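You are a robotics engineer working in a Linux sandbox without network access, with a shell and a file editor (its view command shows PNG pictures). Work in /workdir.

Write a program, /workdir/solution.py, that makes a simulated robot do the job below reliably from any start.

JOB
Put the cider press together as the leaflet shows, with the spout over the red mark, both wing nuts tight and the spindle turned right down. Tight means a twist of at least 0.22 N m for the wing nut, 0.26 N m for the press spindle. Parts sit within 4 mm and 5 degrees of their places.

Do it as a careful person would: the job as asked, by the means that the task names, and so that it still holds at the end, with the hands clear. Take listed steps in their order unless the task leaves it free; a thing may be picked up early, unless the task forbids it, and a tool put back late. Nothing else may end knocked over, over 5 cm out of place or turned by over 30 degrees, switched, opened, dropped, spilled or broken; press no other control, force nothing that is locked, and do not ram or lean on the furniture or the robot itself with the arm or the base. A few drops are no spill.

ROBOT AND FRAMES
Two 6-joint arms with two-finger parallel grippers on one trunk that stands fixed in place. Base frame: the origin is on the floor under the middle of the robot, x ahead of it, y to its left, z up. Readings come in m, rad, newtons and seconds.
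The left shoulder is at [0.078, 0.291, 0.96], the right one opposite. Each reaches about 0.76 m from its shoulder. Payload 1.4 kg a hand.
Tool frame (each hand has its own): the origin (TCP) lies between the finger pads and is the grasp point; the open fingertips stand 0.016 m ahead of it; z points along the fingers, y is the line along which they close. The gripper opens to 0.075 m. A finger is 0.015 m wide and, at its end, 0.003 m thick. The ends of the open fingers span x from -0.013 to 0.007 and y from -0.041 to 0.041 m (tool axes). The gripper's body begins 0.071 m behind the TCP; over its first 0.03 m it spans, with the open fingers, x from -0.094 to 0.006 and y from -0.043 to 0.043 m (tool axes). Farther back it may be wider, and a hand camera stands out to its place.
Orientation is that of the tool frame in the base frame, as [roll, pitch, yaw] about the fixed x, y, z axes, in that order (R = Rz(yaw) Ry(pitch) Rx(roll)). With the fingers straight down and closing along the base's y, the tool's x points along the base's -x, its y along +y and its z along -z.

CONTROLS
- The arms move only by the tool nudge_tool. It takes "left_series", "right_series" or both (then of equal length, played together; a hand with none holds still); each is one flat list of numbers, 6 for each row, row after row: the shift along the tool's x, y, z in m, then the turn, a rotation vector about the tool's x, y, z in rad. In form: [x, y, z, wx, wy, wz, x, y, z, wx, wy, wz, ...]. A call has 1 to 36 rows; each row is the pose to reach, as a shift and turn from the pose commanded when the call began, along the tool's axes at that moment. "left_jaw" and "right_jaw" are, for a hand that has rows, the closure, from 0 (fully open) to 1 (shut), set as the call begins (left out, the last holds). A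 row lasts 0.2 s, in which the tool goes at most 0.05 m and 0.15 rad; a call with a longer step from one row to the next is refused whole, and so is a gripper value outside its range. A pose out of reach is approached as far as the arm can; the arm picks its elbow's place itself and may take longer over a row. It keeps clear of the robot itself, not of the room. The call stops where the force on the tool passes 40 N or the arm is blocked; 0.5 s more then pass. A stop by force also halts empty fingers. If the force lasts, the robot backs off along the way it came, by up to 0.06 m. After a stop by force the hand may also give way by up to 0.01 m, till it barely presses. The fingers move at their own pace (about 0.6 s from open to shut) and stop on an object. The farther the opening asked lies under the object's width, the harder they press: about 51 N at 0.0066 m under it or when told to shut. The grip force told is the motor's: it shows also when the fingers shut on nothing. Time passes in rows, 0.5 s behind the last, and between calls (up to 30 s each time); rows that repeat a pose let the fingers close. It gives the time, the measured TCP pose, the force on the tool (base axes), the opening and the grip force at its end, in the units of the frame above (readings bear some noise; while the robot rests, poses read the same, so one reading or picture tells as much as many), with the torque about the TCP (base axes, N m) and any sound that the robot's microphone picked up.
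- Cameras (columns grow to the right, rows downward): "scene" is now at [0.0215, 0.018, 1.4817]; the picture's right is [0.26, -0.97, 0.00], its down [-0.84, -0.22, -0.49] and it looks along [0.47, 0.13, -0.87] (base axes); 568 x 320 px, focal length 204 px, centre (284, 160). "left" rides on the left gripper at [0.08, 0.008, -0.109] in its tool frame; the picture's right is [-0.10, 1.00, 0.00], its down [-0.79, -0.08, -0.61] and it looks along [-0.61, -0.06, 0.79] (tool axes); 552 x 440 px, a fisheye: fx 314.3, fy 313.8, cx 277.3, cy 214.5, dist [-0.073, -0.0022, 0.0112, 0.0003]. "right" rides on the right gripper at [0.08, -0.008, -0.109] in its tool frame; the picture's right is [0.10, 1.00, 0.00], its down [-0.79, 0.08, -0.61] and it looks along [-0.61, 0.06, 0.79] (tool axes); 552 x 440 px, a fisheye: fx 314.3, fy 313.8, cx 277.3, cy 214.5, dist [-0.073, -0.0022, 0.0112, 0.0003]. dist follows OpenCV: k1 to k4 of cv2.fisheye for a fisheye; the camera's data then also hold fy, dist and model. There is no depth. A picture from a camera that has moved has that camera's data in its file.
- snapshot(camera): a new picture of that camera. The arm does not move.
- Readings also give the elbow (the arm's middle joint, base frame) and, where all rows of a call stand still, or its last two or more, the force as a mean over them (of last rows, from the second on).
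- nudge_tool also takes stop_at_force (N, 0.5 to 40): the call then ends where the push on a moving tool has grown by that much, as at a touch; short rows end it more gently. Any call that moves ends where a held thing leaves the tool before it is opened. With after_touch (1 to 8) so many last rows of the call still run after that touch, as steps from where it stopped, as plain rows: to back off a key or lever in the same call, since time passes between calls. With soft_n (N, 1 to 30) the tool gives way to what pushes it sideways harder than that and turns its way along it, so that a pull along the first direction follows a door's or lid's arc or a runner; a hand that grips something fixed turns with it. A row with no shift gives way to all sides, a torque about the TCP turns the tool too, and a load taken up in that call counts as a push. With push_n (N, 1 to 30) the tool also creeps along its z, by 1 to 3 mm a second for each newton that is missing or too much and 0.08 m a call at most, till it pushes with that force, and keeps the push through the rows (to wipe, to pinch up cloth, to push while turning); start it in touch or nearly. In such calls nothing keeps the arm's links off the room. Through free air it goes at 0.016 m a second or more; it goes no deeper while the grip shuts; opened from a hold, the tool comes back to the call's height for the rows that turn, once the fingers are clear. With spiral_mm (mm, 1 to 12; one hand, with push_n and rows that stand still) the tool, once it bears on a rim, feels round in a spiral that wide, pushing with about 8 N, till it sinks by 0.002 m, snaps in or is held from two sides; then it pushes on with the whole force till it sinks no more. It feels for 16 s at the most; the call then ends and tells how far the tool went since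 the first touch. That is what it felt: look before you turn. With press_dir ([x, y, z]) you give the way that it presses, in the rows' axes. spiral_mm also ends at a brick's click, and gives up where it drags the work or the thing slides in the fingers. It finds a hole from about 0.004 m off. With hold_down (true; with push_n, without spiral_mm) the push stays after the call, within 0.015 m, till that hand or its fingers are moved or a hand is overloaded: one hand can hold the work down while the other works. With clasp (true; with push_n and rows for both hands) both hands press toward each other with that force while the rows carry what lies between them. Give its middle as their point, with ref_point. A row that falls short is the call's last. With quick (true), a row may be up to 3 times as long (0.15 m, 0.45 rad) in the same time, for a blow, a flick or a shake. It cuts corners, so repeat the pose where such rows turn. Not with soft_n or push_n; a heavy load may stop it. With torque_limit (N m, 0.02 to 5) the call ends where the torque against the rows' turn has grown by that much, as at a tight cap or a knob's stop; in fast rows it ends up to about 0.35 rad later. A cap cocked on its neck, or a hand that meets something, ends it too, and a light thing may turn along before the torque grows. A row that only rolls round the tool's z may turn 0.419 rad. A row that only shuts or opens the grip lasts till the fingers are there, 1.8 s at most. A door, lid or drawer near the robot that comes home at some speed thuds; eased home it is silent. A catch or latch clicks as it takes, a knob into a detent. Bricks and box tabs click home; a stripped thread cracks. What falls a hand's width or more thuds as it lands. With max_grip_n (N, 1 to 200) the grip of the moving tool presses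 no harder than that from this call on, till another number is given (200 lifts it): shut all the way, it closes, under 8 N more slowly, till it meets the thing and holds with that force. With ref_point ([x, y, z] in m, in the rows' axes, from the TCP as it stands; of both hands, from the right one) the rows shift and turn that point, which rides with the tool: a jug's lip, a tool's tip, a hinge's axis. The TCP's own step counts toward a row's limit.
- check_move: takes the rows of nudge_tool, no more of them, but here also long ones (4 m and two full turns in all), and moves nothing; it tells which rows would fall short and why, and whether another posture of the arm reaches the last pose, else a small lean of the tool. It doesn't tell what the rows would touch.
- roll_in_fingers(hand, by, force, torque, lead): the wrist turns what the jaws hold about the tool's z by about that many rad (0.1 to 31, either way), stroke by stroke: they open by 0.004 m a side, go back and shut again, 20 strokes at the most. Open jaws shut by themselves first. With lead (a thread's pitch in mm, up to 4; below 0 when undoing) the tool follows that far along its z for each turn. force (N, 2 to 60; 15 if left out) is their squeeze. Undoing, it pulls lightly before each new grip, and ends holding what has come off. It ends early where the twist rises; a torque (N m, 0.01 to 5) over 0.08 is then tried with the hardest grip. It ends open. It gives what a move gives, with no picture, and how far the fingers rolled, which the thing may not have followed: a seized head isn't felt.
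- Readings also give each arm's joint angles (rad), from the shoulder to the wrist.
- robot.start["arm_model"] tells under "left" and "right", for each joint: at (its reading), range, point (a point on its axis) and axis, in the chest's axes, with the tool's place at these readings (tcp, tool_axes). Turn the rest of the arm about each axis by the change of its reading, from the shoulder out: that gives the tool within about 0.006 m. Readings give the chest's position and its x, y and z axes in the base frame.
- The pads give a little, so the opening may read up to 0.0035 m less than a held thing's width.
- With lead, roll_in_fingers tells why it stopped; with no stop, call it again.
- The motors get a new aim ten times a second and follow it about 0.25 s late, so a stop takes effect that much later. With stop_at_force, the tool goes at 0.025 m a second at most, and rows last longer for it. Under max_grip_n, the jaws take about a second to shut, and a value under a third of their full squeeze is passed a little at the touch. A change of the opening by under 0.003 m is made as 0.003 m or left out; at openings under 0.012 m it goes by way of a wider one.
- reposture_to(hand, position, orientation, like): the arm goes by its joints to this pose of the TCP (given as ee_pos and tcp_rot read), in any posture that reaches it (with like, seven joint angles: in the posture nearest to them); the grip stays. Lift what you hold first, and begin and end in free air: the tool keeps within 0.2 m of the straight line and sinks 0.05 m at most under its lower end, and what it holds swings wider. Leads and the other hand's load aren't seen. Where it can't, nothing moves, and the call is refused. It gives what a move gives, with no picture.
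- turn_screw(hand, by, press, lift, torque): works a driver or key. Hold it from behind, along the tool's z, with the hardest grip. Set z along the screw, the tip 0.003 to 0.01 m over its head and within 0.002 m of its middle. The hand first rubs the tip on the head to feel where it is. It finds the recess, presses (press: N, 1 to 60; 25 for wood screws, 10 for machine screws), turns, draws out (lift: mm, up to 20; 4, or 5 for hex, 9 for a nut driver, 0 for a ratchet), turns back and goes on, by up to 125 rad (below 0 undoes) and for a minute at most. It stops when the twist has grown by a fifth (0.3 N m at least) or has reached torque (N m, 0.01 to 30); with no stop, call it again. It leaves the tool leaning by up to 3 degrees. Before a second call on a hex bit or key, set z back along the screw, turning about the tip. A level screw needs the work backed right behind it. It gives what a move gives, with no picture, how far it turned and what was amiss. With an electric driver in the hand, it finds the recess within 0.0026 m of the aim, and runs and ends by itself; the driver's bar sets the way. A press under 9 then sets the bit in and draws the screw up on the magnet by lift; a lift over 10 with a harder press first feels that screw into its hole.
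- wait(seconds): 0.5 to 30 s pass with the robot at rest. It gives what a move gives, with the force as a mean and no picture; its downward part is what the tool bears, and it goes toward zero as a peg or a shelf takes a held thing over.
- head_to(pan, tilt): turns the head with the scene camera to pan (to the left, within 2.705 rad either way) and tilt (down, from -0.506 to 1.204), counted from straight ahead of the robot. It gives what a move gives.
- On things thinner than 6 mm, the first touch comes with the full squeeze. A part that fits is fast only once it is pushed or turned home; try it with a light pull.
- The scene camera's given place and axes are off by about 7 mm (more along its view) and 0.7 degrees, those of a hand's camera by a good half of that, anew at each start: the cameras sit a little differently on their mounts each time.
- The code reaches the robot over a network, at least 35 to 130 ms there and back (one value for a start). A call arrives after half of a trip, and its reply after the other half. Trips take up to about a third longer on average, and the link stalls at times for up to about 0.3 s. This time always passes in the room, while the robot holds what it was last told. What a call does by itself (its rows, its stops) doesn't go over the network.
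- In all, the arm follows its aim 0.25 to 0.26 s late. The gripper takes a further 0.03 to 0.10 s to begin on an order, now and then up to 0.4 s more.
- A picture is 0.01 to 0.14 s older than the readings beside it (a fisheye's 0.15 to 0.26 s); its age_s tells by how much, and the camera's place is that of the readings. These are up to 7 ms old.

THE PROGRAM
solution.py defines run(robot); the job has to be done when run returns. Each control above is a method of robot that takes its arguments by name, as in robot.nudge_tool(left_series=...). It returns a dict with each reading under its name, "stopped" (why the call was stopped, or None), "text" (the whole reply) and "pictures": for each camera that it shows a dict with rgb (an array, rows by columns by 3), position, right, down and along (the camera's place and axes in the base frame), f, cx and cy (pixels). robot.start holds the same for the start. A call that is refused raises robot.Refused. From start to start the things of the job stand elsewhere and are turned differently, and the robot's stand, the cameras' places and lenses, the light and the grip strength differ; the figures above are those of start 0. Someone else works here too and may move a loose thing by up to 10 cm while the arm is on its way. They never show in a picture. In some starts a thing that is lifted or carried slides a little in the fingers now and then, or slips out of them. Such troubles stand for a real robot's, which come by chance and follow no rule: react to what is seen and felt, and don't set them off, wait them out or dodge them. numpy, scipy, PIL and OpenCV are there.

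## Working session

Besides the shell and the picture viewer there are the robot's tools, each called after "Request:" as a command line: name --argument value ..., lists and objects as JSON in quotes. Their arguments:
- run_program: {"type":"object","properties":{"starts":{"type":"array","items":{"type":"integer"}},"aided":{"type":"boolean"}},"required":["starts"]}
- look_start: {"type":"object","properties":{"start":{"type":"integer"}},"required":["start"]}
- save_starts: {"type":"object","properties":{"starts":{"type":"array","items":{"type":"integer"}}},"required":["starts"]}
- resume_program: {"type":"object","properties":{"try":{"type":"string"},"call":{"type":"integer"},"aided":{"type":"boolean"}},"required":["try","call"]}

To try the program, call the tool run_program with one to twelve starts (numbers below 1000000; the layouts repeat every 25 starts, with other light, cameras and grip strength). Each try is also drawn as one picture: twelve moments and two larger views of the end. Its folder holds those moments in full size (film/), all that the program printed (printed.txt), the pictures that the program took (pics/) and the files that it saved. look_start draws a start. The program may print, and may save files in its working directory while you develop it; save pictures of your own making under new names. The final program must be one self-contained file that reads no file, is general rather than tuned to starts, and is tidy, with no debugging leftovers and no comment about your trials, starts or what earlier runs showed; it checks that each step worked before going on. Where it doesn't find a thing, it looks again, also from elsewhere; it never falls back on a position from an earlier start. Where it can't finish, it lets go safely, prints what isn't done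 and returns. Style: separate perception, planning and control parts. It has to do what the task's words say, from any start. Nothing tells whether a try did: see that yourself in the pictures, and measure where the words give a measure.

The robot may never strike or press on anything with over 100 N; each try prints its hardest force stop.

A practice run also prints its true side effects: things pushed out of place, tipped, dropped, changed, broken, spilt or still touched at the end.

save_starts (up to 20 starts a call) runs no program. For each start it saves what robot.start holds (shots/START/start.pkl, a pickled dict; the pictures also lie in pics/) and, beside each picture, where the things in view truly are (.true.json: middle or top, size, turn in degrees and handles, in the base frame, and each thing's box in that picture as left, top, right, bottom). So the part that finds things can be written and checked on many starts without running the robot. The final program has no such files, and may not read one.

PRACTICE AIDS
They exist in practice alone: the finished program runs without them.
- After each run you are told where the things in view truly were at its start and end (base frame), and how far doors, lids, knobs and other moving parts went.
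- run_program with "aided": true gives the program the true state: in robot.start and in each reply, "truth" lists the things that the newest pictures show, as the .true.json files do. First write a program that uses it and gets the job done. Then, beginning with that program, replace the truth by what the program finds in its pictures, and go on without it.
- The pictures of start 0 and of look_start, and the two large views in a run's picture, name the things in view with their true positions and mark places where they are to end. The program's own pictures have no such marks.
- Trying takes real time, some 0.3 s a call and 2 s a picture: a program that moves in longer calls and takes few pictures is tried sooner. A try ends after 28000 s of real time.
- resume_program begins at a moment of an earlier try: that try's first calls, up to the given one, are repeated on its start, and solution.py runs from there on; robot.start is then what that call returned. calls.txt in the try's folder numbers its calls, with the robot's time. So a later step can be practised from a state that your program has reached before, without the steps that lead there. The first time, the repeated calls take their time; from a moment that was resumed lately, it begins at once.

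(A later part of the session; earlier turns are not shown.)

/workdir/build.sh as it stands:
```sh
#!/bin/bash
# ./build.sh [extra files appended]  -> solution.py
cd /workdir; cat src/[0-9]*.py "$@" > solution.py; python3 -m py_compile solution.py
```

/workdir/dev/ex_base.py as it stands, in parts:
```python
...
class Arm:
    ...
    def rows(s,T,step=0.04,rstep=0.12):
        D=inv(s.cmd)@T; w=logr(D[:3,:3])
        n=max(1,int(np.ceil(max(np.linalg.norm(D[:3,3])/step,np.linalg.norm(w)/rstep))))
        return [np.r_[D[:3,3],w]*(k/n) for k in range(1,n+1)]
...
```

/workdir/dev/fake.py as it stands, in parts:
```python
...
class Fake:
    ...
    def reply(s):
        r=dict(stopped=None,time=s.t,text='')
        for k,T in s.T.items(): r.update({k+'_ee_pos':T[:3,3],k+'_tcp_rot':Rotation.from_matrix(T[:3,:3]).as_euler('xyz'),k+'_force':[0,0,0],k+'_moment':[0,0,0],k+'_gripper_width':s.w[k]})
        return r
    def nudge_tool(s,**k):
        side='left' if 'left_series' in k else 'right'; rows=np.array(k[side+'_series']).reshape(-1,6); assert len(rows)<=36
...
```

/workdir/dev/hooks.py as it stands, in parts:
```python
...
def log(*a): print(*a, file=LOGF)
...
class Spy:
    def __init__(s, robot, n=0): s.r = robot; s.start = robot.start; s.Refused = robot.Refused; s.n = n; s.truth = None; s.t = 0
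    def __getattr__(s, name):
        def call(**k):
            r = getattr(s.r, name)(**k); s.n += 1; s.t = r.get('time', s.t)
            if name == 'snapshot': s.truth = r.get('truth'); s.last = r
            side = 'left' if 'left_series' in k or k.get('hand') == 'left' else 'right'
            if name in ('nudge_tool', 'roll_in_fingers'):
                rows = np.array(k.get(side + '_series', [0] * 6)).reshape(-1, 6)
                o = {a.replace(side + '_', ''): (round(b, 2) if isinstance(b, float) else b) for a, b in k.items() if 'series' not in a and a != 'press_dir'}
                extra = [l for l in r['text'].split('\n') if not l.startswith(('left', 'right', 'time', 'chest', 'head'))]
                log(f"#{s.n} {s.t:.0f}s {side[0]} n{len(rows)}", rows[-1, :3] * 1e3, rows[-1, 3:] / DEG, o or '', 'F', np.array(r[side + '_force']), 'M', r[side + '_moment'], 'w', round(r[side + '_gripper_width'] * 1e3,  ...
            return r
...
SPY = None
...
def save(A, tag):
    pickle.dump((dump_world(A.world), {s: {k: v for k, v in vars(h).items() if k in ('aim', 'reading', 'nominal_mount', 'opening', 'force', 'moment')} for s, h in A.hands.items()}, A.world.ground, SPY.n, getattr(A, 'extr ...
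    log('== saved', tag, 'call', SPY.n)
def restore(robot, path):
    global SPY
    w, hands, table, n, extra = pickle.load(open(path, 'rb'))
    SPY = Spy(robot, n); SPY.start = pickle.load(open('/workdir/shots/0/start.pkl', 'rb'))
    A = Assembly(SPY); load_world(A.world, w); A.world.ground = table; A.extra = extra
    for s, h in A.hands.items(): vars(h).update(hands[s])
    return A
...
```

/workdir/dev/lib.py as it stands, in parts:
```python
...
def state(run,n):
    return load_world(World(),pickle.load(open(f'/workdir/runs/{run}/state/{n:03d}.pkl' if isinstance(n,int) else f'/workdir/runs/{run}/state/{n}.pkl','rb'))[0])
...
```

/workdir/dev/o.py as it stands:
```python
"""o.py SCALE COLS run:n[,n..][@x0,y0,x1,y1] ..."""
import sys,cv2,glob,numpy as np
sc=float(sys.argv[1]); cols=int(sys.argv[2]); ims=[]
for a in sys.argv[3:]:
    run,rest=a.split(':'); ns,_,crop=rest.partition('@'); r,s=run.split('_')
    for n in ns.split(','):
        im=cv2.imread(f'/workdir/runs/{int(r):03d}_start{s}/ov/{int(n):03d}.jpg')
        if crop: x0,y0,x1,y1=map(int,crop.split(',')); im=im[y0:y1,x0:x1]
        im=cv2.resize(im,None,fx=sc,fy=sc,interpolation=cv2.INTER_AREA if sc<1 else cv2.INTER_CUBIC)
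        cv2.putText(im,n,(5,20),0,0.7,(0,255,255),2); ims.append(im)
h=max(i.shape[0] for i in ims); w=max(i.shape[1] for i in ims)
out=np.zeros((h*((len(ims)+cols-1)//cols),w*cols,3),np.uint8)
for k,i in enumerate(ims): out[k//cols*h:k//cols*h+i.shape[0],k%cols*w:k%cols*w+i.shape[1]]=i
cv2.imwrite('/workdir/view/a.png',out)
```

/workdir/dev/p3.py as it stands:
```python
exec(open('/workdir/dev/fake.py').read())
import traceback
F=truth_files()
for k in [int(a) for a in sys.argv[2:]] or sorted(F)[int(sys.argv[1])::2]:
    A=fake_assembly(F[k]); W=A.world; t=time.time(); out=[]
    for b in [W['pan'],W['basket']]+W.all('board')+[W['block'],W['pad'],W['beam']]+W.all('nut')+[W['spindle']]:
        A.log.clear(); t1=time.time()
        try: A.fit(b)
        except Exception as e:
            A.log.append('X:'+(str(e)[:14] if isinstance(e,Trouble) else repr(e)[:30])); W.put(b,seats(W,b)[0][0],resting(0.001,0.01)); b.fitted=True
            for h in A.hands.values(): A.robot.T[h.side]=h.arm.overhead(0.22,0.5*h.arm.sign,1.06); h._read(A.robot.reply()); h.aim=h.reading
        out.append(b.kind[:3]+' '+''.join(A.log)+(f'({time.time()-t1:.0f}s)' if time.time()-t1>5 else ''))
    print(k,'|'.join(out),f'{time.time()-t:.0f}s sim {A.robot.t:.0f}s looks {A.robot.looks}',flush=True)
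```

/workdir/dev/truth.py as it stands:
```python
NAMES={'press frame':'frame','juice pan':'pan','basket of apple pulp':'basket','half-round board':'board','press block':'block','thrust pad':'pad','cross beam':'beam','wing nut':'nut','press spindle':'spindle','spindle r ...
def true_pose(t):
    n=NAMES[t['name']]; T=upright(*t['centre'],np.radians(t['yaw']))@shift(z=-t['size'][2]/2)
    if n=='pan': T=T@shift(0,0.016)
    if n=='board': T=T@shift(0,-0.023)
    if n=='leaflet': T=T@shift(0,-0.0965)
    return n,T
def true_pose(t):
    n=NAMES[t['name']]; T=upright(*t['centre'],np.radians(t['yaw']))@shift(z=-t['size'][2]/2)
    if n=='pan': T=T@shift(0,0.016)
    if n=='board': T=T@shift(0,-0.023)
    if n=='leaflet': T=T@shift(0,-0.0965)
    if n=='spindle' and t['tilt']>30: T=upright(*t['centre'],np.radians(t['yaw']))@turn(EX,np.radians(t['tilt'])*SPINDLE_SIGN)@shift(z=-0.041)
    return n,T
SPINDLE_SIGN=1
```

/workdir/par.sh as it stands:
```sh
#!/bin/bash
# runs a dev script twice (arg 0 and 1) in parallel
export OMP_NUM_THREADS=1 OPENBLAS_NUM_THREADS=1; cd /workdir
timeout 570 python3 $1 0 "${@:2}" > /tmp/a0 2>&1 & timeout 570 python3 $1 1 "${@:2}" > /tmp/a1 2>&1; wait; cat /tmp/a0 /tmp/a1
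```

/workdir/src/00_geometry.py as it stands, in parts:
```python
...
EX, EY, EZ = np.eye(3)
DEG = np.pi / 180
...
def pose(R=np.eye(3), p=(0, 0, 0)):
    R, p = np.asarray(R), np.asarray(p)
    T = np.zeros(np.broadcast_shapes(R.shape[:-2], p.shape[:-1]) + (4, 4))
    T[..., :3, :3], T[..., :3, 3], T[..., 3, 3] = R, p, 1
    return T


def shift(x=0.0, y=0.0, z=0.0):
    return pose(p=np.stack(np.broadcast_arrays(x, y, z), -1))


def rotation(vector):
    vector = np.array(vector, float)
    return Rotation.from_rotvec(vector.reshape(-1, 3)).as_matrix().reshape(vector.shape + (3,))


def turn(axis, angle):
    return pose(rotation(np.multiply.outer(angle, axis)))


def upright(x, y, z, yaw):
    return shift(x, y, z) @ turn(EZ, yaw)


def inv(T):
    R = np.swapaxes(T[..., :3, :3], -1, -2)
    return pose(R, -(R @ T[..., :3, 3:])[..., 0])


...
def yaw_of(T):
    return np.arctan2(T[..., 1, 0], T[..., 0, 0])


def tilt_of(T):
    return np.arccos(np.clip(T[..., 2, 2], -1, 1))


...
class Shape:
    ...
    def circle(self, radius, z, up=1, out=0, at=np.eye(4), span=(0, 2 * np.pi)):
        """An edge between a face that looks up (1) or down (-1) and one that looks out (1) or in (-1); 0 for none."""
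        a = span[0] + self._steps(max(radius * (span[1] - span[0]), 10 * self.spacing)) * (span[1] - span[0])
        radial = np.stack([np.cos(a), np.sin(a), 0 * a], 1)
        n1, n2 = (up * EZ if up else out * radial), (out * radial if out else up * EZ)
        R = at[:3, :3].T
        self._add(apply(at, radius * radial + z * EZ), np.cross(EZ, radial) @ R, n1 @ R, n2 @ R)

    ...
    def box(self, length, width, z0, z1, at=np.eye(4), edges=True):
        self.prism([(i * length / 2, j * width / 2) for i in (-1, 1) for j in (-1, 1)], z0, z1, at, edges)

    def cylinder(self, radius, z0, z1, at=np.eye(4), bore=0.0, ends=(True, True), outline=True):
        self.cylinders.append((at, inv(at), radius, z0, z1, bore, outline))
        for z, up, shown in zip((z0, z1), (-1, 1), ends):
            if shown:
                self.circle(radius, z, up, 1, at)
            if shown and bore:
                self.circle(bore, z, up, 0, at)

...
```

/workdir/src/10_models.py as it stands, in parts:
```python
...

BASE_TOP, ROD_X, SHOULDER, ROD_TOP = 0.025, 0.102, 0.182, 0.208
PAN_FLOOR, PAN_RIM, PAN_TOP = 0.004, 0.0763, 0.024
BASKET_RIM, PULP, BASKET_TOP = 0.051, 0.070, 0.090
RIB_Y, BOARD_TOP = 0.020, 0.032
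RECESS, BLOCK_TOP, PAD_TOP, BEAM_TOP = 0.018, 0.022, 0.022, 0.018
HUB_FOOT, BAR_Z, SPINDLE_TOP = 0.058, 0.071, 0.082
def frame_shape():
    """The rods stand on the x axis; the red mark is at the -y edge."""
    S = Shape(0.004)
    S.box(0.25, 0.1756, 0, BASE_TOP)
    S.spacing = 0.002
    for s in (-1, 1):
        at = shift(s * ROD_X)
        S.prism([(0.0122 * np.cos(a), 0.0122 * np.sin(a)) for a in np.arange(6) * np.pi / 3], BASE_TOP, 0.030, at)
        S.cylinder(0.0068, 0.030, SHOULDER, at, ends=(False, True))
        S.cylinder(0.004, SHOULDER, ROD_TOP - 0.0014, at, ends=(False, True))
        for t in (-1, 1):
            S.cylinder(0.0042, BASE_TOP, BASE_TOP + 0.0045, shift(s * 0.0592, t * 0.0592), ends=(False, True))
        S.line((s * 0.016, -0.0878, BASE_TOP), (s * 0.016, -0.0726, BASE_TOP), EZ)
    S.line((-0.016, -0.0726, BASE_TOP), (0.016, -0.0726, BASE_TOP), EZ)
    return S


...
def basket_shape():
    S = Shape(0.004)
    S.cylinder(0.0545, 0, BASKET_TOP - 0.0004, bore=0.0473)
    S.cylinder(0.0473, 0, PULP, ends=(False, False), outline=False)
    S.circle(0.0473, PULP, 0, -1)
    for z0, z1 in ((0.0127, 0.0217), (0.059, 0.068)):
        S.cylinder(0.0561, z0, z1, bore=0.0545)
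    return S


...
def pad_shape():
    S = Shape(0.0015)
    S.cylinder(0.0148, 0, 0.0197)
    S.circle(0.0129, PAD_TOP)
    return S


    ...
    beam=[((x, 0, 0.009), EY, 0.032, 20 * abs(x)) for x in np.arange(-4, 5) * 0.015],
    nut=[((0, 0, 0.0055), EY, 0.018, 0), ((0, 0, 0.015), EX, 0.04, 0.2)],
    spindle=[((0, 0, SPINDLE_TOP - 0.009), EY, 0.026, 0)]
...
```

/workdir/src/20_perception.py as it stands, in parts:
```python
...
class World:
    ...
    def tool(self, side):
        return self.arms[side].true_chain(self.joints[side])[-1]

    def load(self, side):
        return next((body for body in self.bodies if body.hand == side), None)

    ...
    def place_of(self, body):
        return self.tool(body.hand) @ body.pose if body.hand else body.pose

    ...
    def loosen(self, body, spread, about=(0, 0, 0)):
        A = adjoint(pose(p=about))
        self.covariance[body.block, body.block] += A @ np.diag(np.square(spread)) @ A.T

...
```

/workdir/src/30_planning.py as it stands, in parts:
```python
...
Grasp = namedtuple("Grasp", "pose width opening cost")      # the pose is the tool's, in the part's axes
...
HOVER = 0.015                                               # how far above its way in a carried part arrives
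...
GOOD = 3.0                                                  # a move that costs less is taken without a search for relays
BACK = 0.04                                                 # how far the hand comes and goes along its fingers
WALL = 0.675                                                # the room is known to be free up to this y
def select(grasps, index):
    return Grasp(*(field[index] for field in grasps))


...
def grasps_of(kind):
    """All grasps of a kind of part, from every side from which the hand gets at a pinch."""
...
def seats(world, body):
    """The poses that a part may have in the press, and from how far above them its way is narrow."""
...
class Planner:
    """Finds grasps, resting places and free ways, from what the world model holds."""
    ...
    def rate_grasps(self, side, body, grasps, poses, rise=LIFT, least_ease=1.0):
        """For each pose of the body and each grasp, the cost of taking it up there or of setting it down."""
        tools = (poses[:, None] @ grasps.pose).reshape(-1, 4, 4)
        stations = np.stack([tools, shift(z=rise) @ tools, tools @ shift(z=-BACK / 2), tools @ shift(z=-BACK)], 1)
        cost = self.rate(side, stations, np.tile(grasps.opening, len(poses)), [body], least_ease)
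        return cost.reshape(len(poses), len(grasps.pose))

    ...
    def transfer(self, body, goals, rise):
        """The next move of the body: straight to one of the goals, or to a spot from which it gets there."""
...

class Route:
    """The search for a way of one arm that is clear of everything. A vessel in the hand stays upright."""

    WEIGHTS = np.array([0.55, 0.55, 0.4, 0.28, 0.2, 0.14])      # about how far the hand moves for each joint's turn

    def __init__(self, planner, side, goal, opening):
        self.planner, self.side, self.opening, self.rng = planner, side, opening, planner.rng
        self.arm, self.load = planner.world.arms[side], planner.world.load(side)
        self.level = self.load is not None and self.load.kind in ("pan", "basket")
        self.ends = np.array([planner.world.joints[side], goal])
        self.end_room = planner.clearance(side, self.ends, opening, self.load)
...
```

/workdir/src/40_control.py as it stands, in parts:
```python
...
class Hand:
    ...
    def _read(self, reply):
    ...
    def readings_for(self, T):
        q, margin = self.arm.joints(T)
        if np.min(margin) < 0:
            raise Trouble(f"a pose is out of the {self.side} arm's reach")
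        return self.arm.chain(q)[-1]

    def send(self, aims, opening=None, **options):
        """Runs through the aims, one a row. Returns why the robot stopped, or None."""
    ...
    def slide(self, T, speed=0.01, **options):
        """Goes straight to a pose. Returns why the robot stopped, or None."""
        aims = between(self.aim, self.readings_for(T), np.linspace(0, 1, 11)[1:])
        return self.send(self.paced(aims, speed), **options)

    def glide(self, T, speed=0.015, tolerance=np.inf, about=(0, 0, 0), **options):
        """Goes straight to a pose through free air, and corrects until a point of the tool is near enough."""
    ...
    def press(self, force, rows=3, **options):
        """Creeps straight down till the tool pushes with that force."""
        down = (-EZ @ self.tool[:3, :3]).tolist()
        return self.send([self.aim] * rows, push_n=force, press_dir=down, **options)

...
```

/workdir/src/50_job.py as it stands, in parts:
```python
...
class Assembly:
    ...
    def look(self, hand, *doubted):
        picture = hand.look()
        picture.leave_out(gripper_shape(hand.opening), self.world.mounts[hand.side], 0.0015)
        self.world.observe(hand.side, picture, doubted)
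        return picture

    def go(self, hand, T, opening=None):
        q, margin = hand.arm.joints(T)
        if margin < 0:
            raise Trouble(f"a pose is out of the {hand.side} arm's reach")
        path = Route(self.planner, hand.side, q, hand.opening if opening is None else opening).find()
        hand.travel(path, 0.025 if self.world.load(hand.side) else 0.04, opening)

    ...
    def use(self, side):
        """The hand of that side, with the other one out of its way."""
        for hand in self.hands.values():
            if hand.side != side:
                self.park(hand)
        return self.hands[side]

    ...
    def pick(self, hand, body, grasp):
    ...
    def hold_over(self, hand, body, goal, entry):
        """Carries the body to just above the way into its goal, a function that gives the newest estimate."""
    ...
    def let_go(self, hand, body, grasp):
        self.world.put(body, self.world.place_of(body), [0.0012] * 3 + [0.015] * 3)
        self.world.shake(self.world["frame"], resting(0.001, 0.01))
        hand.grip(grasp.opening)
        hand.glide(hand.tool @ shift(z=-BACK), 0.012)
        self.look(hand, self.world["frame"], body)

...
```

```bash
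cd /workdir && cat dev/ex4.py | head -60; ls runs/007_start0 runs/; cat dev/s1.py | head -30
```

```text
import pickle
def aimed(arm, p, roll=0, extra=0.0, side_lean=0):
    a = np.arctan2(*(np.array(p) - arm.base)[1::-1])
    leans = np.radians(np.arange(0, 90, 1.)) + extra
    T = shift(*p) @ turn(EZ, a) @ turn(EX, side_lean) @ turn(EY, -leans) @ turn(EZ, roll) @ turn(EY, np.pi)
    q, m = arm.ideal_joints(T)
    return q[np.argmax(m > 0.08)]

def run(robot):
    W = World(); H = {s: Hand(robot, W, s) for s in ('left', 'right')}
    LOG = []
    def snap(cam):
        d = robot.snapshot(camera=cam); LOG.append((cam, d['pictures'][cam], d.get('truth')))
    for c in ('scene', 'left', 'right'): LOG.append((c, robot.start['pictures'][c], robot.start.get('truth')))
    for s, h in H.items():
        p = h.reading[:3, 3]
        up = aimed(h.arm, (p[0], p[1], max(p[2], 1.03)))
        h.travel([up, aimed(h.arm, (0.22, 0.52 * h.arm.sign, 1.06))])
    robot.head_to(pan=0.15, tilt=1.0); snap('scene')
    for s, spots in (('left', [(0.27, 0.45), (0.45, 0.45), (0.55, 0.35), (0.55, 0.15), (0.42, 0.15), (0.27, 0.15)]),
                     ('right', [(0.26, -0.28), (0.42, -0.28), (0.55, -0.26), (0.55, -0.06), (0.41, -0.04), (0.26, -0.04)])):
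        h = H[s]
        for x, y in spots:
            p = np.array((x, y, 1.02)); a = np.arctan2(*(p - h.arm.base)[1::-1])
            h.travel([aimed(h.arm, p, roll=-a)]); snap(s)
        h.travel([aimed(h.arm, (0.22, 0.52 * h.arm.sign, 1.06))])
    pickle.dump(LOG, open('log.pkl', 'wb'))
    h = H['left']; q0 = aimed(h.arm, (0.47, 0.3, 1.0), roll=0.3, extra=0.1); h.travel([q0]); R = []
    d = np.array([0.002, 0.002, 0.002, 0.005, 0.005, 0.005])
    for k in [1, 2, 3, 4, 5, 4, 3, 2, 1, 0, -1, -2, -3, -3, -2, -1, 0, 1, 2, 2]:
        q = q0 + k * d
        h.send([h.arm.chain(q)[-1]] * 2); R.append((q, h.joints, h.force, h.moment, h.reply['time']))
    pickle.dump(R, open('steps.pkl', 'wb'))
    print(h.reply['text'])
    rng = np.random.default_rng(int(abs(robot.start['left_ee_pos'][0]) * 1e4))
    for i in range(15):
        while True:
            p = rng.uniform((0.2, -0.1, 0.77), (0.6, 0.55, 1.05))
            T = shift(*p) @ turn(EZ, rng.uniform(-2, 2)) @ turn(EY, -rng.uniform(0, 1.4)) @ turn(EZ, rng.uniform(-3.1, 3.1)) @ turn(EY, np.pi)
            q, m = h.arm.ideal_joints(T)
            if m > 0.02: break
        r = robot.check_move(left_series=to_twist(inv(h.aim) @ T).tolist())
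        print('CHK', p.round(2), q.round(2), r['text'][:300].replace('\n', ' | '))

runs/:
002_start1
004_start1
005_start1
006_start1
007_start0
007_start2
007_start4
008_start26
008_start28
008_start30
008_start31
008_start32
008_start33
008_start38
008_start39
008_start41
008_start44
008_start45
008_start49
009_start0
009_start26
010_start0
011_start0
011_start10
011_start11
011_start9
012_start0
012_start12
012_start15
012_start8

runs/007_start0:
calls.txt
film
film.png
log.pkl
pics
printed.txt
solution.py
truth.pkl
exec(open('/workdir/dev/lib.py').read())
from scipy.optimize import least_squares
L=pickle.load(open('/workdir/runs/006_start1/log.pkl','rb'))
things,mounts,Cs,sd,dims,lens=pickle.load(open('/workdir/dev/b2.pkl','rb'))
print(type(Cs), len(Cs), [n for n,T in things])
W=World(); st=start_data(1)
for n,T in things:
    b=[b for b in W.all(n) if b.pose is None][0]; W.put(b,T,resting(0.001,0.01))
for s in ('left','right'):
    W.arm_moved(s,W.arms[s].ideal_joints(read_tool(st,s))[0],0.075)
    W.mounts[s]=mounts[s]
P={}
for i in list(range(3,16))+[0,1,2]:
    tag,c,d=L[i]
    W.arm_moved(c,W.arms[c].ideal_joints(read_tool(d['read'],c))[0],0.075)
    p=Picture(d['pictures'][c]); p.leave_out(gripper_shape(0.075),W.mounts[c],0.0015)
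    W.observe(c,p); P[i]=p
pickle.dump({i:p.pose for i,p in P.items()},open('dev/s1.pkl','wb'))
ims=[]
for i,c in ((0,(190,40,390,200)),(1,(210,100,410,260)),(2,(190,60,390,220))):
    ims.append(overlay(P[i],[],4,c))
sheet(ims,2)
```

```bash
cd /workdir && ls runs/008_start26; python3 - <<'E'
import pickle,numpy as np
np.set_printoptions(precision=1,suppress=True,linewidth=170)
for r in (26,30):
    R=pickle.load(open(f'/workdir/runs/008_start{r}/steps.pkl','rb')); q0=R[9][0]
    for q,j,F,M,t in R: print((q-q0)*1e3,(j-q)*1e3,F,round(t,1))
    print()
E
```

```text
calls.txt
film
film.png
log.pkl
pics
printed.txt
solution.py
steps.pkl
truth.pkl
[2. 2. 2. 5. 5. 5.] [ -0.1  -5.9   8.7 -10.3  -0.9  -0.8] [1.1 1.4 1.9] 42.6
[ 4.  4.  4. 10. 10. 10.] [-1.3 -4.4  7.4 -7.  -1.9 -3.6] [ 1.2 -0.1  0.6] 43.5
[ 6.  6.  6. 15. 15. 15.] [ -3.2  -6.2  14.3 -13.   -3.4  -4.3] [3.3 0.9 2.2] 44.5
[ 8.  8.  8. 20. 20. 20.] [-1.5 -6.5  8.1 -7.4 -4.8 -2.4] [0.3 0.4 2.6] 45.5
[10. 10. 10. 25. 25. 25.] [-1.4 -7.4 10.9 -8.4 -4.6 -1.1] [-5.6  0.8 -3. ] 46.5
[ 8.  8.  8. 20. 20. 20.] [-1.  -4.   4.6 -2.6 -2.2  2.2] [-8.4  0.6 -2.6] 47.4
[ 6.  6.  6. 15. 15. 15.] [ 1.4 -2.7  5.2 -2.5  3.5  4.4] [-2.   0.  -3.4] 48.4
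[ 4.  4.  4. 10. 10. 10.] [0.3 0.1 0.1 2.6 4.2 2.1] [-1.2  0.3 -1.7] 49.4
[2. 2. 2. 5. 5. 5.] [ 0.6  1.6 -2.1  5.7  4.1  1.3] [-3.5 -1.1 -2.5] 50.3
[0. 0. 0. 0. 0. 0.] [-0.4  5.1 -8.   9.1  5.4  1.1] [-0.1 -1.3 -0.7] 51.3
[-2. -2. -2. -5. -5. -5.] [-2.2  3.  -6.4  5.5  3.6 -1.1] [-5.8 -0.2 -2.7] 52.2
[ -4.  -4.  -4. -10. -10. -10.] [-0.4  3.2 -0.6  3.   6.8  2.5] [ 7.1 -0.2  3.5] 53.2
[ -6.  -6.  -6. -15. -15. -15.] [-0.1  3.2 -2.6  3.6  6.1 -0.4] [11.5  0.   4.3] 54.2
[ -6.  -6.  -6. -15. -15. -15.] [-0.1  1.   2.3  0.9  6.1 -0.4] [8.1 0.1 3. ] 55.1
[ -4.  -4.  -4. -10. -10. -10.] [-0.6 -0.8  3.1 -2.8  1.9 -5.8] [7.3 0.5 2.8] 56.1
[-2. -2. -2. -5. -5. -5.] [-1.6 -3.6  5.8 -3.5 -2.  -3.5] [5.7 1.  2.7] 57.1
[0. 0. 0. 0. 0. 0.] [-1.9  2.  -5.7  2.6 -2.6 -3.6] [-6.   0.4 -3.4] 58.0
[2. 2. 2. 5. 5. 5.] [-1.4 -3.9  3.5 -4.3 -1.9 -2. ] [-7.7  0.3 -4.8] 59.0
[ 4.  4.  4. 10. 10. 10.] [-1.  -4.4  3.4 -3.6 -3.5 -1.3] [-3.9 -0.3 -3.2] 60.0
[ 4.  4.  4. 10. 10. 10.] [-1.  -4.4  3.4 -3.6 -3.5 -1.3] [-5.5  0.3 -1.9] 61.0

[2. 2. 2. 5. 5. 5.] [  2.1 -12.5  11.6  -6.6  -1.2  -2.6] [ 1.  -0.5  2. ] 47.7
[ 4.  4.  4. 10. 10. 10.] [ 0.9 -9.2  6.4 -5.1 -0.9 -4.6] [1.9 0.6 1.7] 48.7
[ 6.  6.  6. 15. 15. 15.] [ -0.7 -10.1  17.9  -9.2  -2.3  -3.6] [7.4 0.3 2. ] 49.7
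[ 8.  8.  8. 20. 20. 20.] [ 0.6 -5.5  2.3 -0.5 -1.1 -1.3] [-7.5  0.3 -3.7] 50.8
[10. 10. 10. 25. 25. 25.] [-1.2 -6.8  4.1 -2.7 -2.6 -2.8] [-3.7 -0.2 -1. ] 51.8
[ 8.  8.  8. 20. 20. 20.] [ 0.2 -3.2  4.3 -0.2  0.   1.5] [ 5.1 -0.3  3. ] 52.8
[ 6.  6.  6. 15. 15. 15.] [-1.9 -0.6  1.4  4.4 -0.   5.3] [ 7.1 -0.6  1.9] 53.8
[ 4.  4.  4. 10. 10. 10.] [-0.9  1.1 -3.4  7.3  1.6  3. ] [-3.6 -0.1 -1.6] 54.8
[2. 2. 2. 5. 5. 5.] [-1.3  1.2 -1.3  7.9  2.2  0.5] [ 0.8 -0.2 -0.4] 55.8
[0. 0. 0. 0. 0. 0.] [ 0.4 -5.5  9.5 -4.8  6.6  2.6] [-4.8 -0.8 -2.4] 56.8
[-2. -2. -2. -5. -5. -5.] [-0.8 -0.   0.5  2.2  5.8  0.3] [ 6.4 -1.2  3.7] 57.8
[ -4.  -4.  -4. -10. -10. -10.] [-0.7  1.3 -3.4  5.7  7.   0.2] [-5.  -0.3 -3.2] 58.8
[ -6.  -6.  -6. -15. -15. -15.] [-1.1  1.2  3.3  3.6  5.2  0.7] [ 6.1 -0.4  1.4] 59.9
[ -6.  -6.  -6. -15. -15. -15.] [-1.1  1.2  3.3  3.6  5.2  0.7] [ 5.4 -0.4  1.3] 60.9
[ -4.  -4.  -4. -10. -10. -10.] [-3.1 -3.8  7.8 -4.9  0.2 -4.3] [ 5.1 -0.4  2.2] 61.9
[-2. -2. -2. -5. -5. -5.] [-3.1 -3.6  2.2 -3.2 -3.9 -8.1] [-6.9  0.8 -3.4] 62.9
[0. 0. 0. 0. 0. 0.] [-0.2 -5.4 13.8 -8.2 -2.1 -4.8] [7.1 0.6 2.5] 63.9
[2. 2. 2. 5. 5. 5.] [-2.7 -1.7  1.4 -0.4 -3.4 -5.1] [ 2.8 -0.1  2.4] 64.9
[ 4.  4.  4. 10. 10. 10.] [-2.5 -1.7  0.9  1.  -5.2 -3.6] [-5.2  0.4 -2.2] 65.9
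[ 4.  4.  4. 10. 10. 10.] [-2.5 -1.7  0.9  1.  -5.2 -3.6] [-4.7  0.7 -3.8] 66.9
```

```bash
cd /workdir
python3 - <<'E'
s=open('src/10_models.py').read()
s=s.replace("BASE_TOP, ROD_X, SHOULDER, ROD_TOP = 0.025,","BASE_TOP, ROD_X, SHOULDER, ROD_TOP = 0.026,").replace("S.box(0.25, 0.1756, 0, BASE_TOP)","S.box(0.25, 0.1756, 0, BASE_TOP - 0.0008)")
s=s.replace("0.051, 0.070, 0.090","0.051, 0.072, 0.090").replace("S.circle(0.0473, PULP, 0, -1)","S.circle(0.0473, PULP - 0.002, 0, -1)").replace("BEAM_TOP = 0.018, 0.022","BEAM_TOP = 0.016, 0.022")
s=s.replace("S.cylinder(0.0148, 0, 0.0197)","S.cylinder(0.0148, 0.0022, 0.0197)")
s=s.replace("nut=[((0, 0, 0.0055), EY, 0.018, 0), ((0, 0, 0.015), EX, 0.04, 0.2)],","nut=[((0, 0, 0.0055), rotation(a * EZ) @ EY, 0.018, abs(a)) for a in np.arange(-2, 3) * 0.25]\n    + [((0, 0, 0.015), EX, 0.04, 0.2)],")
open('src/10_models.py','w').write(s)
s=open('src/30_planning.py').read()
s=s.replace('''

class Route:''','''

    def strokes(self, side, body, grasps, T, least_ease=1.0):
        """For each grasp, how far it turns the body clockwise from the pose T, and the stroke's cost."""
        run, total = np.zeros(len(grasps.pose), int), self.rate_grasps(side, body, grasps, T[None], 0, least_ease)[0]
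        left = np.flatnonzero(np.isfinite(total))
        for step in range(1, 19):
            if len(left):
                cost = self.rate_grasps(side, body, select(grasps, left), T[None] @ turn(EZ, -step * STEP), 0, least_ease)[0]
                left, cost = left[np.isfinite(cost)], cost[np.isfinite(cost)]
                run[left], total[left] = step, total[left] + cost
        return run * STEP, total / (run + 1) + grasps.cost


class Route:''')
s=s.replace("BACK = 0.04 ","STEP = 10 * DEG                                             # strokes are planned in such steps\nBACK = 0.04 ")
open('src/30_planning.py','w').write(s)
s=open('dev/hooks.py').read()
s=s.replace("log(f\"#{s.n} {s.t:.0f}s {side[0]} n{len(rows)}\", rows[-1, :3] * 1e3, rows[-1, 3:] / DEG, o or '', 'F', np.array(r[side + '_force']), 'M', r[side + '_moment'],","log(f\"#{s.n} {s.t:.0f}s {side[0]} n{len(rows)}\", rows[-1, :3] * 1e3, rows[-1, 3:] / DEG, o or '', 'F', np.array(r[side + '_force']).round().astype(int), 'M', r[side + '_moment'],")
s=s.replace("            return r\n        return call","            if s.verbose and name != 'snapshot': log('   TEXT', r['text'][:0], {k: v for k, v in r.items() if not k.startswith(('left_', 'right_', 'chest', 'head', 'time', 'text', 'pictures', 'truth')) and v})\n            return r\n        return call").replace("s.truth = None; s.t = 0","s.truth = None; s.t = 0; s.verbose = False")
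open('dev/hooks.py','w').write(s)
E
cat > dev/q.py <<'E'
exec(open('/workdir/dev/lib.py').read())
for run in ('012_start8','012_start15'):
  W=state(run,'6beam'); P=Planner(W)
  for b,poses in ((W['nut'],[W['frame'].pose@shift(x,0,0.203) for x in (-ROD_X,ROD_X)]),(W['spindle'],[W['frame'].pose@shift(z=0.195)])):
    for T in poses:
      for side in W.arms:
        t=time.time(); o=[]
        for yaw in range(0,180,30):
            g=grasps_of(b.kind); r,c=P.strokes(side,b,g,T@turn(EZ,yaw*DEG)); i=np.argmax(r-0.1*c); o.append(f"{r[i]/DEG:.0f}/{180-tilt_of(g.pose[i])/DEG:.0f}/{g.width[i]*1e3:.0f}")
        print(b.kind,T[:2,3],side,o,round(time.time()-t))
E
python3 dev/q.py
```

```text
nut [0.39  0.303] left ['160/15/18', '160/15/18', '130/22/40', '160/22/40', '130/15/18', '160/15/18'] 1
nut [0.39  0.303] right ['0/180/18', '10/82/40', '30/75/40', '10/82/18', '20/75/18', '30/75/18'] 0
nut [0.359 0.101] left ['100/22/40', '130/22/40', '100/15/18', '130/15/18', '140/15/18', '140/15/18'] 1
nut [0.359 0.101] right ['120/38/18', '120/38/18', '120/38/18', '90/38/40', '120/38/40', '90/38/18'] 1
spindle [0.374 0.202] left ['100/59/9', '110/68/14', '120/68/14', '100/61/9', '100/30/26', '100/70/9'] 4
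spindle [0.374 0.202] right ['120/90/9', '120/86/9', '120/86/9', '120/90/9', '120/90/9', '120/90/9'] 7
nut [0.469 0.291] left ['150/22/18', '100/22/40', '130/22/40', '100/15/18', '130/15/18', '150/22/18'] 2
nut [0.469 0.291] right ['0/180/18', '10/82/40', '40/82/40', '10/82/18', '20/82/18', '30/75/18'] 0
nut [0.462 0.087] left ['90/30/40', '120/30/40', '90/30/18', '120/30/18', '140/30/18', '140/38/18'] 1
nut [0.462 0.087] right ['120/60/18', '120/52/18', '80/75/40', '110/75/40', '70/82/18', '100/82/18'] 1
spindle [0.465 0.189] left ['110/90/9', '120/75/14', '130/68/14', '110/63/9', '110/45/26', '100/66/9'] 6
spindle [0.465 0.189] right ['120/86/9', '120/90/9', '120/90/9', '120/90/9', '120/90/9', '120/90/9'] 8
```

```bash
cd /workdir && cat > dev/ex7.py <<'E'

def rel(A, b):
    T = inv(A.world['frame'].pose) @ A.world.place_of(b); return (T[:3, 3] * 1e3).round(1), round(yaw_of(T) / DEG), round(tilt_of(T) / DEG, 1)
def true_of(kind):
    return [{k: v for k, v in t.items() if k not in ('size', 'box', 'name')} for t in SPY.truth or [] if NAMES.get(t['name']) == kind and t['centre'][2] > 0.9]
def twist_rows(hand, axis, angle, pitch, speed=0.1):
    a = np.linspace(0, angle, int(abs(angle) / speed) + 2)[1:]
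    return list(hand.readings_for(axis @ shift(z=-pitch * a / 2 / np.pi) @ turn(EZ, -a) @ inv(axis) @ hand.tool))
def run(robot):
    A = restore(robot, '/workdir/runs/012_start8/state/6beam.pkl'); W = A.world; P = A.planner; SPY.verbose = False
    try:
        b = W['nut']; goals, entry = seats(W, b); goals = goals[24:] if goals[24, 1, 3] < goals[0, 1, 3] else goals[:24]
        move = P.transfer(b, goals, HOVER); log(move.side, move.final, move.grasp.width, move.goal[:3, 3]); hand = A.use(move.side)
        A.pick(hand, b, move.grasp)
        held = Grasp(*(np.array([f]) for f in move.grasp._replace(pose=inv(b.pose))))
        runs = [P.strokes(hand.side, b, held, g, 0.5)[0][0] for g in goals]; log(np.array(runs) / DEG); i = int(np.argmax(runs))
        rod = inv(W['frame'].pose) @ goals[i]
        goal = lambda: W['frame'].pose @ rod
        A.hold_over(hand, b, goal, 0); log('over', rel(A, b)); save(A, 'over')
        for z in (0.001, -0.002, -0.005):
            hand.slide(shift(z=z) @ goal() @ inv(b.pose), 0.003); log('down', z, rel(A, b))
        A.look(hand); log('seen', rel(A, b), true_of('nut'))
        SPY.verbose = True
        hand.press(3); log('pressed', rel(A, b)); A.look(hand); log('seen', rel(A, b), true_of('nut'))
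        axis = upright(*W.place_of(b)[:3, 3], 0)
        hand.send(twist_rows(hand, axis, runs[i] - 0.1, 0.002), push_n=3, press_dir=(-EZ @ hand.tool[:3, :3]).tolist()); log('turned', rel(A, b))
        A.look(hand, b); log('seen', rel(A, b), true_of('nut'))
        A.let_go(hand, b, move.grasp); log('let go', rel(A, b), true_of('nut')); b.fitted = True; save(A, 'started')
        hand = A.use('left')
        g = grasps_of('nut'); g = select(g, tilt_of(g.pose) > 3.13); r, c = P.strokes('left', b, g, b.pose); log(r / DEG); g = select(g, np.argmax(r - 0.1 * c)); log(g.width)
        A.go(hand, b.pose @ g.pose @ shift(z=-BACK), 0.05); A.look(hand, b); log('seen', rel(A, b), true_of('nut'))
        hand.glide(b.pose @ g.pose, 0.008, 0.001); A.look(hand); save(A, 'ready')
        for k in range(3):
            r = SPY.roll_in_fingers(hand='left', by=2 * np.pi, lead=2, torque=0.3); log(r['text'][-500:]); hand._read(r); hand.aim = hand.reading
            W.loosen(b, [0.0003, 0.0003, 0.002, 0.01, 0.01, 1]); A.look(hand); log('seen', rel(A, b), true_of('nut'))
    except Exception:
        log(traceback.format_exc()); print(traceback.format_exc()[-300:])
E
./build.sh dev/hooks.py dev/ex7.py
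```

```text
(no output)
```

Request:
resume_program --try "012_start8" --call 193 --aided true

```text
start 8: the program ran to its end; ended at 441 s after 31 calls; force stops 0; side effects: none; picture: runs/013_start8/film.png
truly, at the start (base frame, m): press frame middle [0.374, 0.202, 0.844], turned -99.0 degrees; juice pan middle [0.322, 0.472, 0.752], turned 105.0 degrees; basket of apple pulp middle [0.548, 0.482, 0.785], turned 59.0 degrees; half-round board middle [0.262, -0.13, 0.756], turned -50.0 degrees; half-round board middle [0.559, -0.231, 0.756], turned -105.0 degrees; press block middle [0.391, -0.094, 0.751], turned 112.0 degrees; thrust pad middle [0.479, -0.129, 0.751], turned 23.0 degrees; cross beam middle [0.433, 0.023, 0.749], turned -2.0 degrees; wing nut middle [0.357, -0.27, 0.75], turned -152.0 degrees; wing nut middle [0.488, -0.2, 0.75], turned -121.0 degrees; press spindle middle [0.608, 0.009, 0.751], turned -113.0 degrees; spindle rest middle [0.558, 0.115, 0.757], turned -90.0 degrees
truly, at the end (base frame, m): press frame middle [0.374, 0.202, 0.844], turned -99.0 degrees; juice pan middle [0.358, 0.204, 0.778], turned -99.0 degrees; basket of apple pulp middle [0.374, 0.202, 0.815], turned -27.0 degrees; half-round board middle [0.397, 0.198, 0.858], turned -99.0 degrees; half-round board middle [0.35, 0.205, 0.858], turned 80.0 degrees; press block middle [0.374, 0.202, 0.885], turned -98.0 degrees; thrust pad middle [0.371, 0.202, 0.904], turned 66.0 degrees; cross beam middle [0.374, 0.202, 0.931], turned -99.0 degrees; wing nut middle [0.358, 0.101, 0.957], turned -72.0 degrees; wing nut middle [0.488, -0.2, 0.75], turned -121.0 degrees; press spindle middle [0.608, 0.009, 0.751], turned -113.0 degrees
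@ shift(z=-BACK), 0.05); A.look(hand, b); log('seen', rel(A, b), true_of('nut'))
    ~~~~^^^^^^^^^^^^^^^^^^^^^^^^^^^^^^^^^^^^^^^^^^^^^^
  File "solution.py", line 1267, in go
    raise Trouble(f"a pose is out of the {hand.side} arm's reach")
<run_path>.Trouble: a pose is out of the left arm's reach
```

```bash
cd /workdir; cut -c1-260 runs/013_start8/log.txt | head -70; ls runs/013_start8/ov; tail -3 runs/013_start8/calls.txt
```

```text
right True 0.04 [0.4 0.1 0.9]
#194 390s l n24 [ 248.3 -184.6 -102.9] [ -27.6   -7.8 -147.2] {'jaw': 0.0} F [3 3 3] M [-0.06, -0.02, -0.01] w 74.7  
#195 393s r n13 [184.2 247.5 233.9] [ 2.4 -8.2 11. ] {'jaw': 0.25} F [0 0 3] M [0.0, 0.06, 0.01] w 55.9  
  see#196 lea0.95 nut0.54 nut0.55 0.7s
#197 396s r n4 [-3.2 -1.8 22.5] [ 0.1 -0.6  0.3]  F [0 1 2] M [0.01, 0.02, -0.04] w 55.9  
#198 397s r n5 [-0.3 -1.1 20.9] [-0.1 -0.2 -0.3]  F [0 0 2] M [0.05, 0.06, 0.0] w 55.9  
  see#199 nut0.51 nut0.57 0.6s
#200 400s r n1 [0. 0. 0.] [0. 0. 0.] {'jaw': 1.0} F [ 0 -1  0] M [0.0, -0.01, 0.0] w 38.9  
#201 402s r n6 [-11.2   1.5 -27.1] [ 0.  -0.1  0.1]  F [-1  0 -3] M [-0.02, -0.02, 0.0] w 38.9  
  see#202 lea0.71 nut*0.51(1.7mm,1.3) nut0.58 1.0s
[ 0.  0.  0.  0.  0.  0.  0.  0.  0.  0.  0.  0.  0.  0.  0.  0.  0.  0.  0.  0. 10. 30. 40. 60.]
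#203 410s r n28 [ 245.4  159.5 -301.1] [ -52.1    4.8 -126.9]  F [6 8 2] M [-0.01, -0.01, -0.06] w 38.9  
  see#204 fra0.59 lea0.79 pan0.57 bas0.50 bea0.74 res0.86 boa0.66 boa0.60 blo0.69 spi0.60 nut*0.65(1.0mm,1.2) 1.4s
#205 414s r n4 [ 3.1 -1.   8.5] [ 0.1 -0.3  1. ]  F [4 7 2] M [-0.07, 0.03, 0.03] w 38.9  
#206 415s r n2 [-0.9  0.1 -0.5] [ 0.2 -0.2  0.2]  F [6 8 2] M [-0.01, 0.05, 0.03] w 38.9  
#207 416s r n2 [-0.5 -0.5 -0.8] [ 0.1 -0.1  0.1]  F [-4 -5 -3] M [0.04, -0.02, 0.05] w 38.9  
  see#208 fra0.59 lea0.65 pan0.61 bas0.47 bea0.76 res0.88 boa0.70 boa0.61 blo0.72 spi0.57 nut*0.61(0.4mm,0.5) 0.9s
#209 418s r n2 [1.5 0.  0.7] [0.2 0.4 0.5]  F [-7 -9 -4] M [0.07, -0.03, 0.06] w 38.9  
#210 419s r n2 [0.5 0.2 0.7] [-0.   0.2  0.1]  F [-6 -7 -4] M [0.05, -0.02, 0.06] w 38.9  
#211 420s r n2 [0.8 0.3 0.5] [-0.   0.2  0.1]  F [-3 -4 -4] M [0.07, -0.02, 0.06] w 38.9  
  see#212 fra0.52 lea0.36 pan0.60 bas0.44 bea0.66 res0.87 boa0.37 blo0.44 spi0.58 nut*0.55(0.5mm,0.5) 0.8s
over (array([101.8,   0. , 209.4]), 83, np.float64(0.3))
== saved over call 212
#213 423s r n3 [ 0.5 -0.1  1.2] [-0.1 -0.2 -0.3]  F [-7 -8 -4] M [0.09, -0.05, 0.06] w 38.9  
down 0.001 (array([101.7,  -0.7, 209.8]), 83, np.float64(0.3))
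#214 424s r n3 [ 1.1 -0.1  2.8] [ 0. -0.  0.]  F [5 7 7] M [-0.17, 0.11, -0.05] w 38.9  
down -0.002 (array([102.7,  -0.2, 208.3]), 83, np.float64(0.3))
#215 425s r n3 [ 1.1 -0.1  2.8] [ 0. -0.  0.]  F [ 3  4 10] M [-0.22, 0.08, -0.01] w 38.9  
down -0.005 (array([102.8,  -0.1, 207.8]), 83, np.float64(0.1))
  see#216 fra0.60 lea0.72 pan0.60 bas0.47 bea0.72 res0.86 boa0.56 blo0.65 spi0.56 nut*0.56(0.8mm,0.3) 0.1s
seen (array([102.2,   0.2, 208.1]), 83, np.float64(0.3)) [{'centre': [0.358, 0.101, 0.957], 'yaw': -18.0, 'tilt': 1, 'foot_top_z': [0.947, 0.968]}]
#217 427s r n3 [0. 0. 0.] [0. 0. 0.] {'push_n': 3} F [4 4 8] M [-0.2, 0.06, -0.03] w 38.9  
   TEXT  {"right joints allow a turn about the tool's z of": [2.443, -1.745]}
pressed (array([102.2,   0.2, 208.6]), 83, np.float64(0.2))
  see#218 fra0.58 lea0.54 pan0.61 bas0.47 bea0.75 res0.87 boa0.58 blo0.74 spi0.58 nut*0.57(0.0mm,0.2) 0.2s
seen (array([101.9,   0.3, 208.3]), 83, np.float64(0.3)) [{'centre': [0.358, 0.101, 0.957], 'yaw': -18.0, 'tilt': 1, 'foot_top_z': [0.947, 0.968]}]
#219 430s r n10 [-2.2  1.7  2.3] [19.9 -1.3 50.7] {'push_n': 3} F [ 3  5 10] M [-0.29, 0.14, 0.15] w 38.9  
   TEXT  {"right joints allow a turn about the tool's z of": [1.396, -2.793]}
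turned (array([101.7,   0.1, 208.1]), 29, np.float64(0.3))
  see#220 fra0.53 lea0.81 pan0.61 bas0.49 bea0.80 res0.85 boa0.27 boa0.46 blo0.58 spi0.50 pad0.29 nut*0.55(0.3mm,0.2) nut0.49 0.9s
seen (array([102. ,   0.3, 207.9]), 29, np.float64(0.3)) [{'centre': [0.358, 0.101, 0.957], 'yaw': -72.0, 'tilt': 0, 'foot_top_z': [0.947, 0.967]}]
#221 432s r n1 [0. 0. 0.] [0. 0. 0.] {'jaw': 0.25} F [2 2 2] M [0.0, 0.03, 0.03] w 55.9  
   TEXT  {"right joints allow a turn about the tool's z of": [1.396, -2.793]}
#222 434s r n5 [  1.8   1.5 -35.4] [0.6 0.8 0. ]  F [-4 -7 -4] M [0.07, -0.02, 0.06] w 55.9  
   TEXT  {"right joints allow a turn about the tool's z of": [1.396, -0.349]}
  see#223 fra0.57 lea0.72 pan0.54 bas0.49 bea0.80 res0.84 boa0.36 boa0.49 blo0.60 spi0.52 pad0.41(1.1mm,0.2) nut0.72 nut0.51 1.2s
let go (array([102. ,   0.7, 207.8]), 28, np.float64(0.6)) [{'centre': [0.358, 0.101, 0.957], 'yaw': -72.0, 'tilt': 0, 'foot_top_z': [0.947, 0.967]}]
== saved started call 223
#224 441s r n21 [ 226.3 -548.1 -185.1] [21.7  4.2 66. ] {'jaw': 0.0} F [ 2 -3  2] M [-0.02, 0.0, 0.03] w 74.7  
   TEXT  {"right joints allow a turn about the tool's z of": [2.094, -2.094]}
[0. 0. 0. 0. 0. 0. 0. 0. 0. 0. 0. 0. 0. 0. 0. 0. 0. 0. 0. 0. 0. 0. 0. 0. 0. 0. 0. 0. 0. 0. 0. 0.]
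0.018
Traceback (most recent call last):
  File "solution.py", line 1447, in run
    A.go(hand, b.pose @ g.pose @ shift(z=-BACK), 0.05); A.look(hand, b); log('seen', rel(A, b), true_of('nut'))
    ~~~~^^^^^^^^^^^^^^^^^^^^^^^^^^^^^^^^^^^^^^^^^^^^^^
  File "solution.py", line 1267, in go
    raise Trouble(f"a pose is out of the {hand.side} arm's reach")
<run_path>.Trouble: a pose is out of the left arm's reach

196.jpg
199.jpg
202.jpg
204.jpg
208.jpg
212.jpg
216.jpg
218.jpg
220.jpg
223.jpg
222 433.8 s nudge_tool
223 433.9 s snapshot
224 440.7 s nudge_tool
```

```bash
cd /workdir && python3 dev/o.py 1.5 4 13_8:204,212,220,223@420,180,700,480
```

```text
(no output)
```

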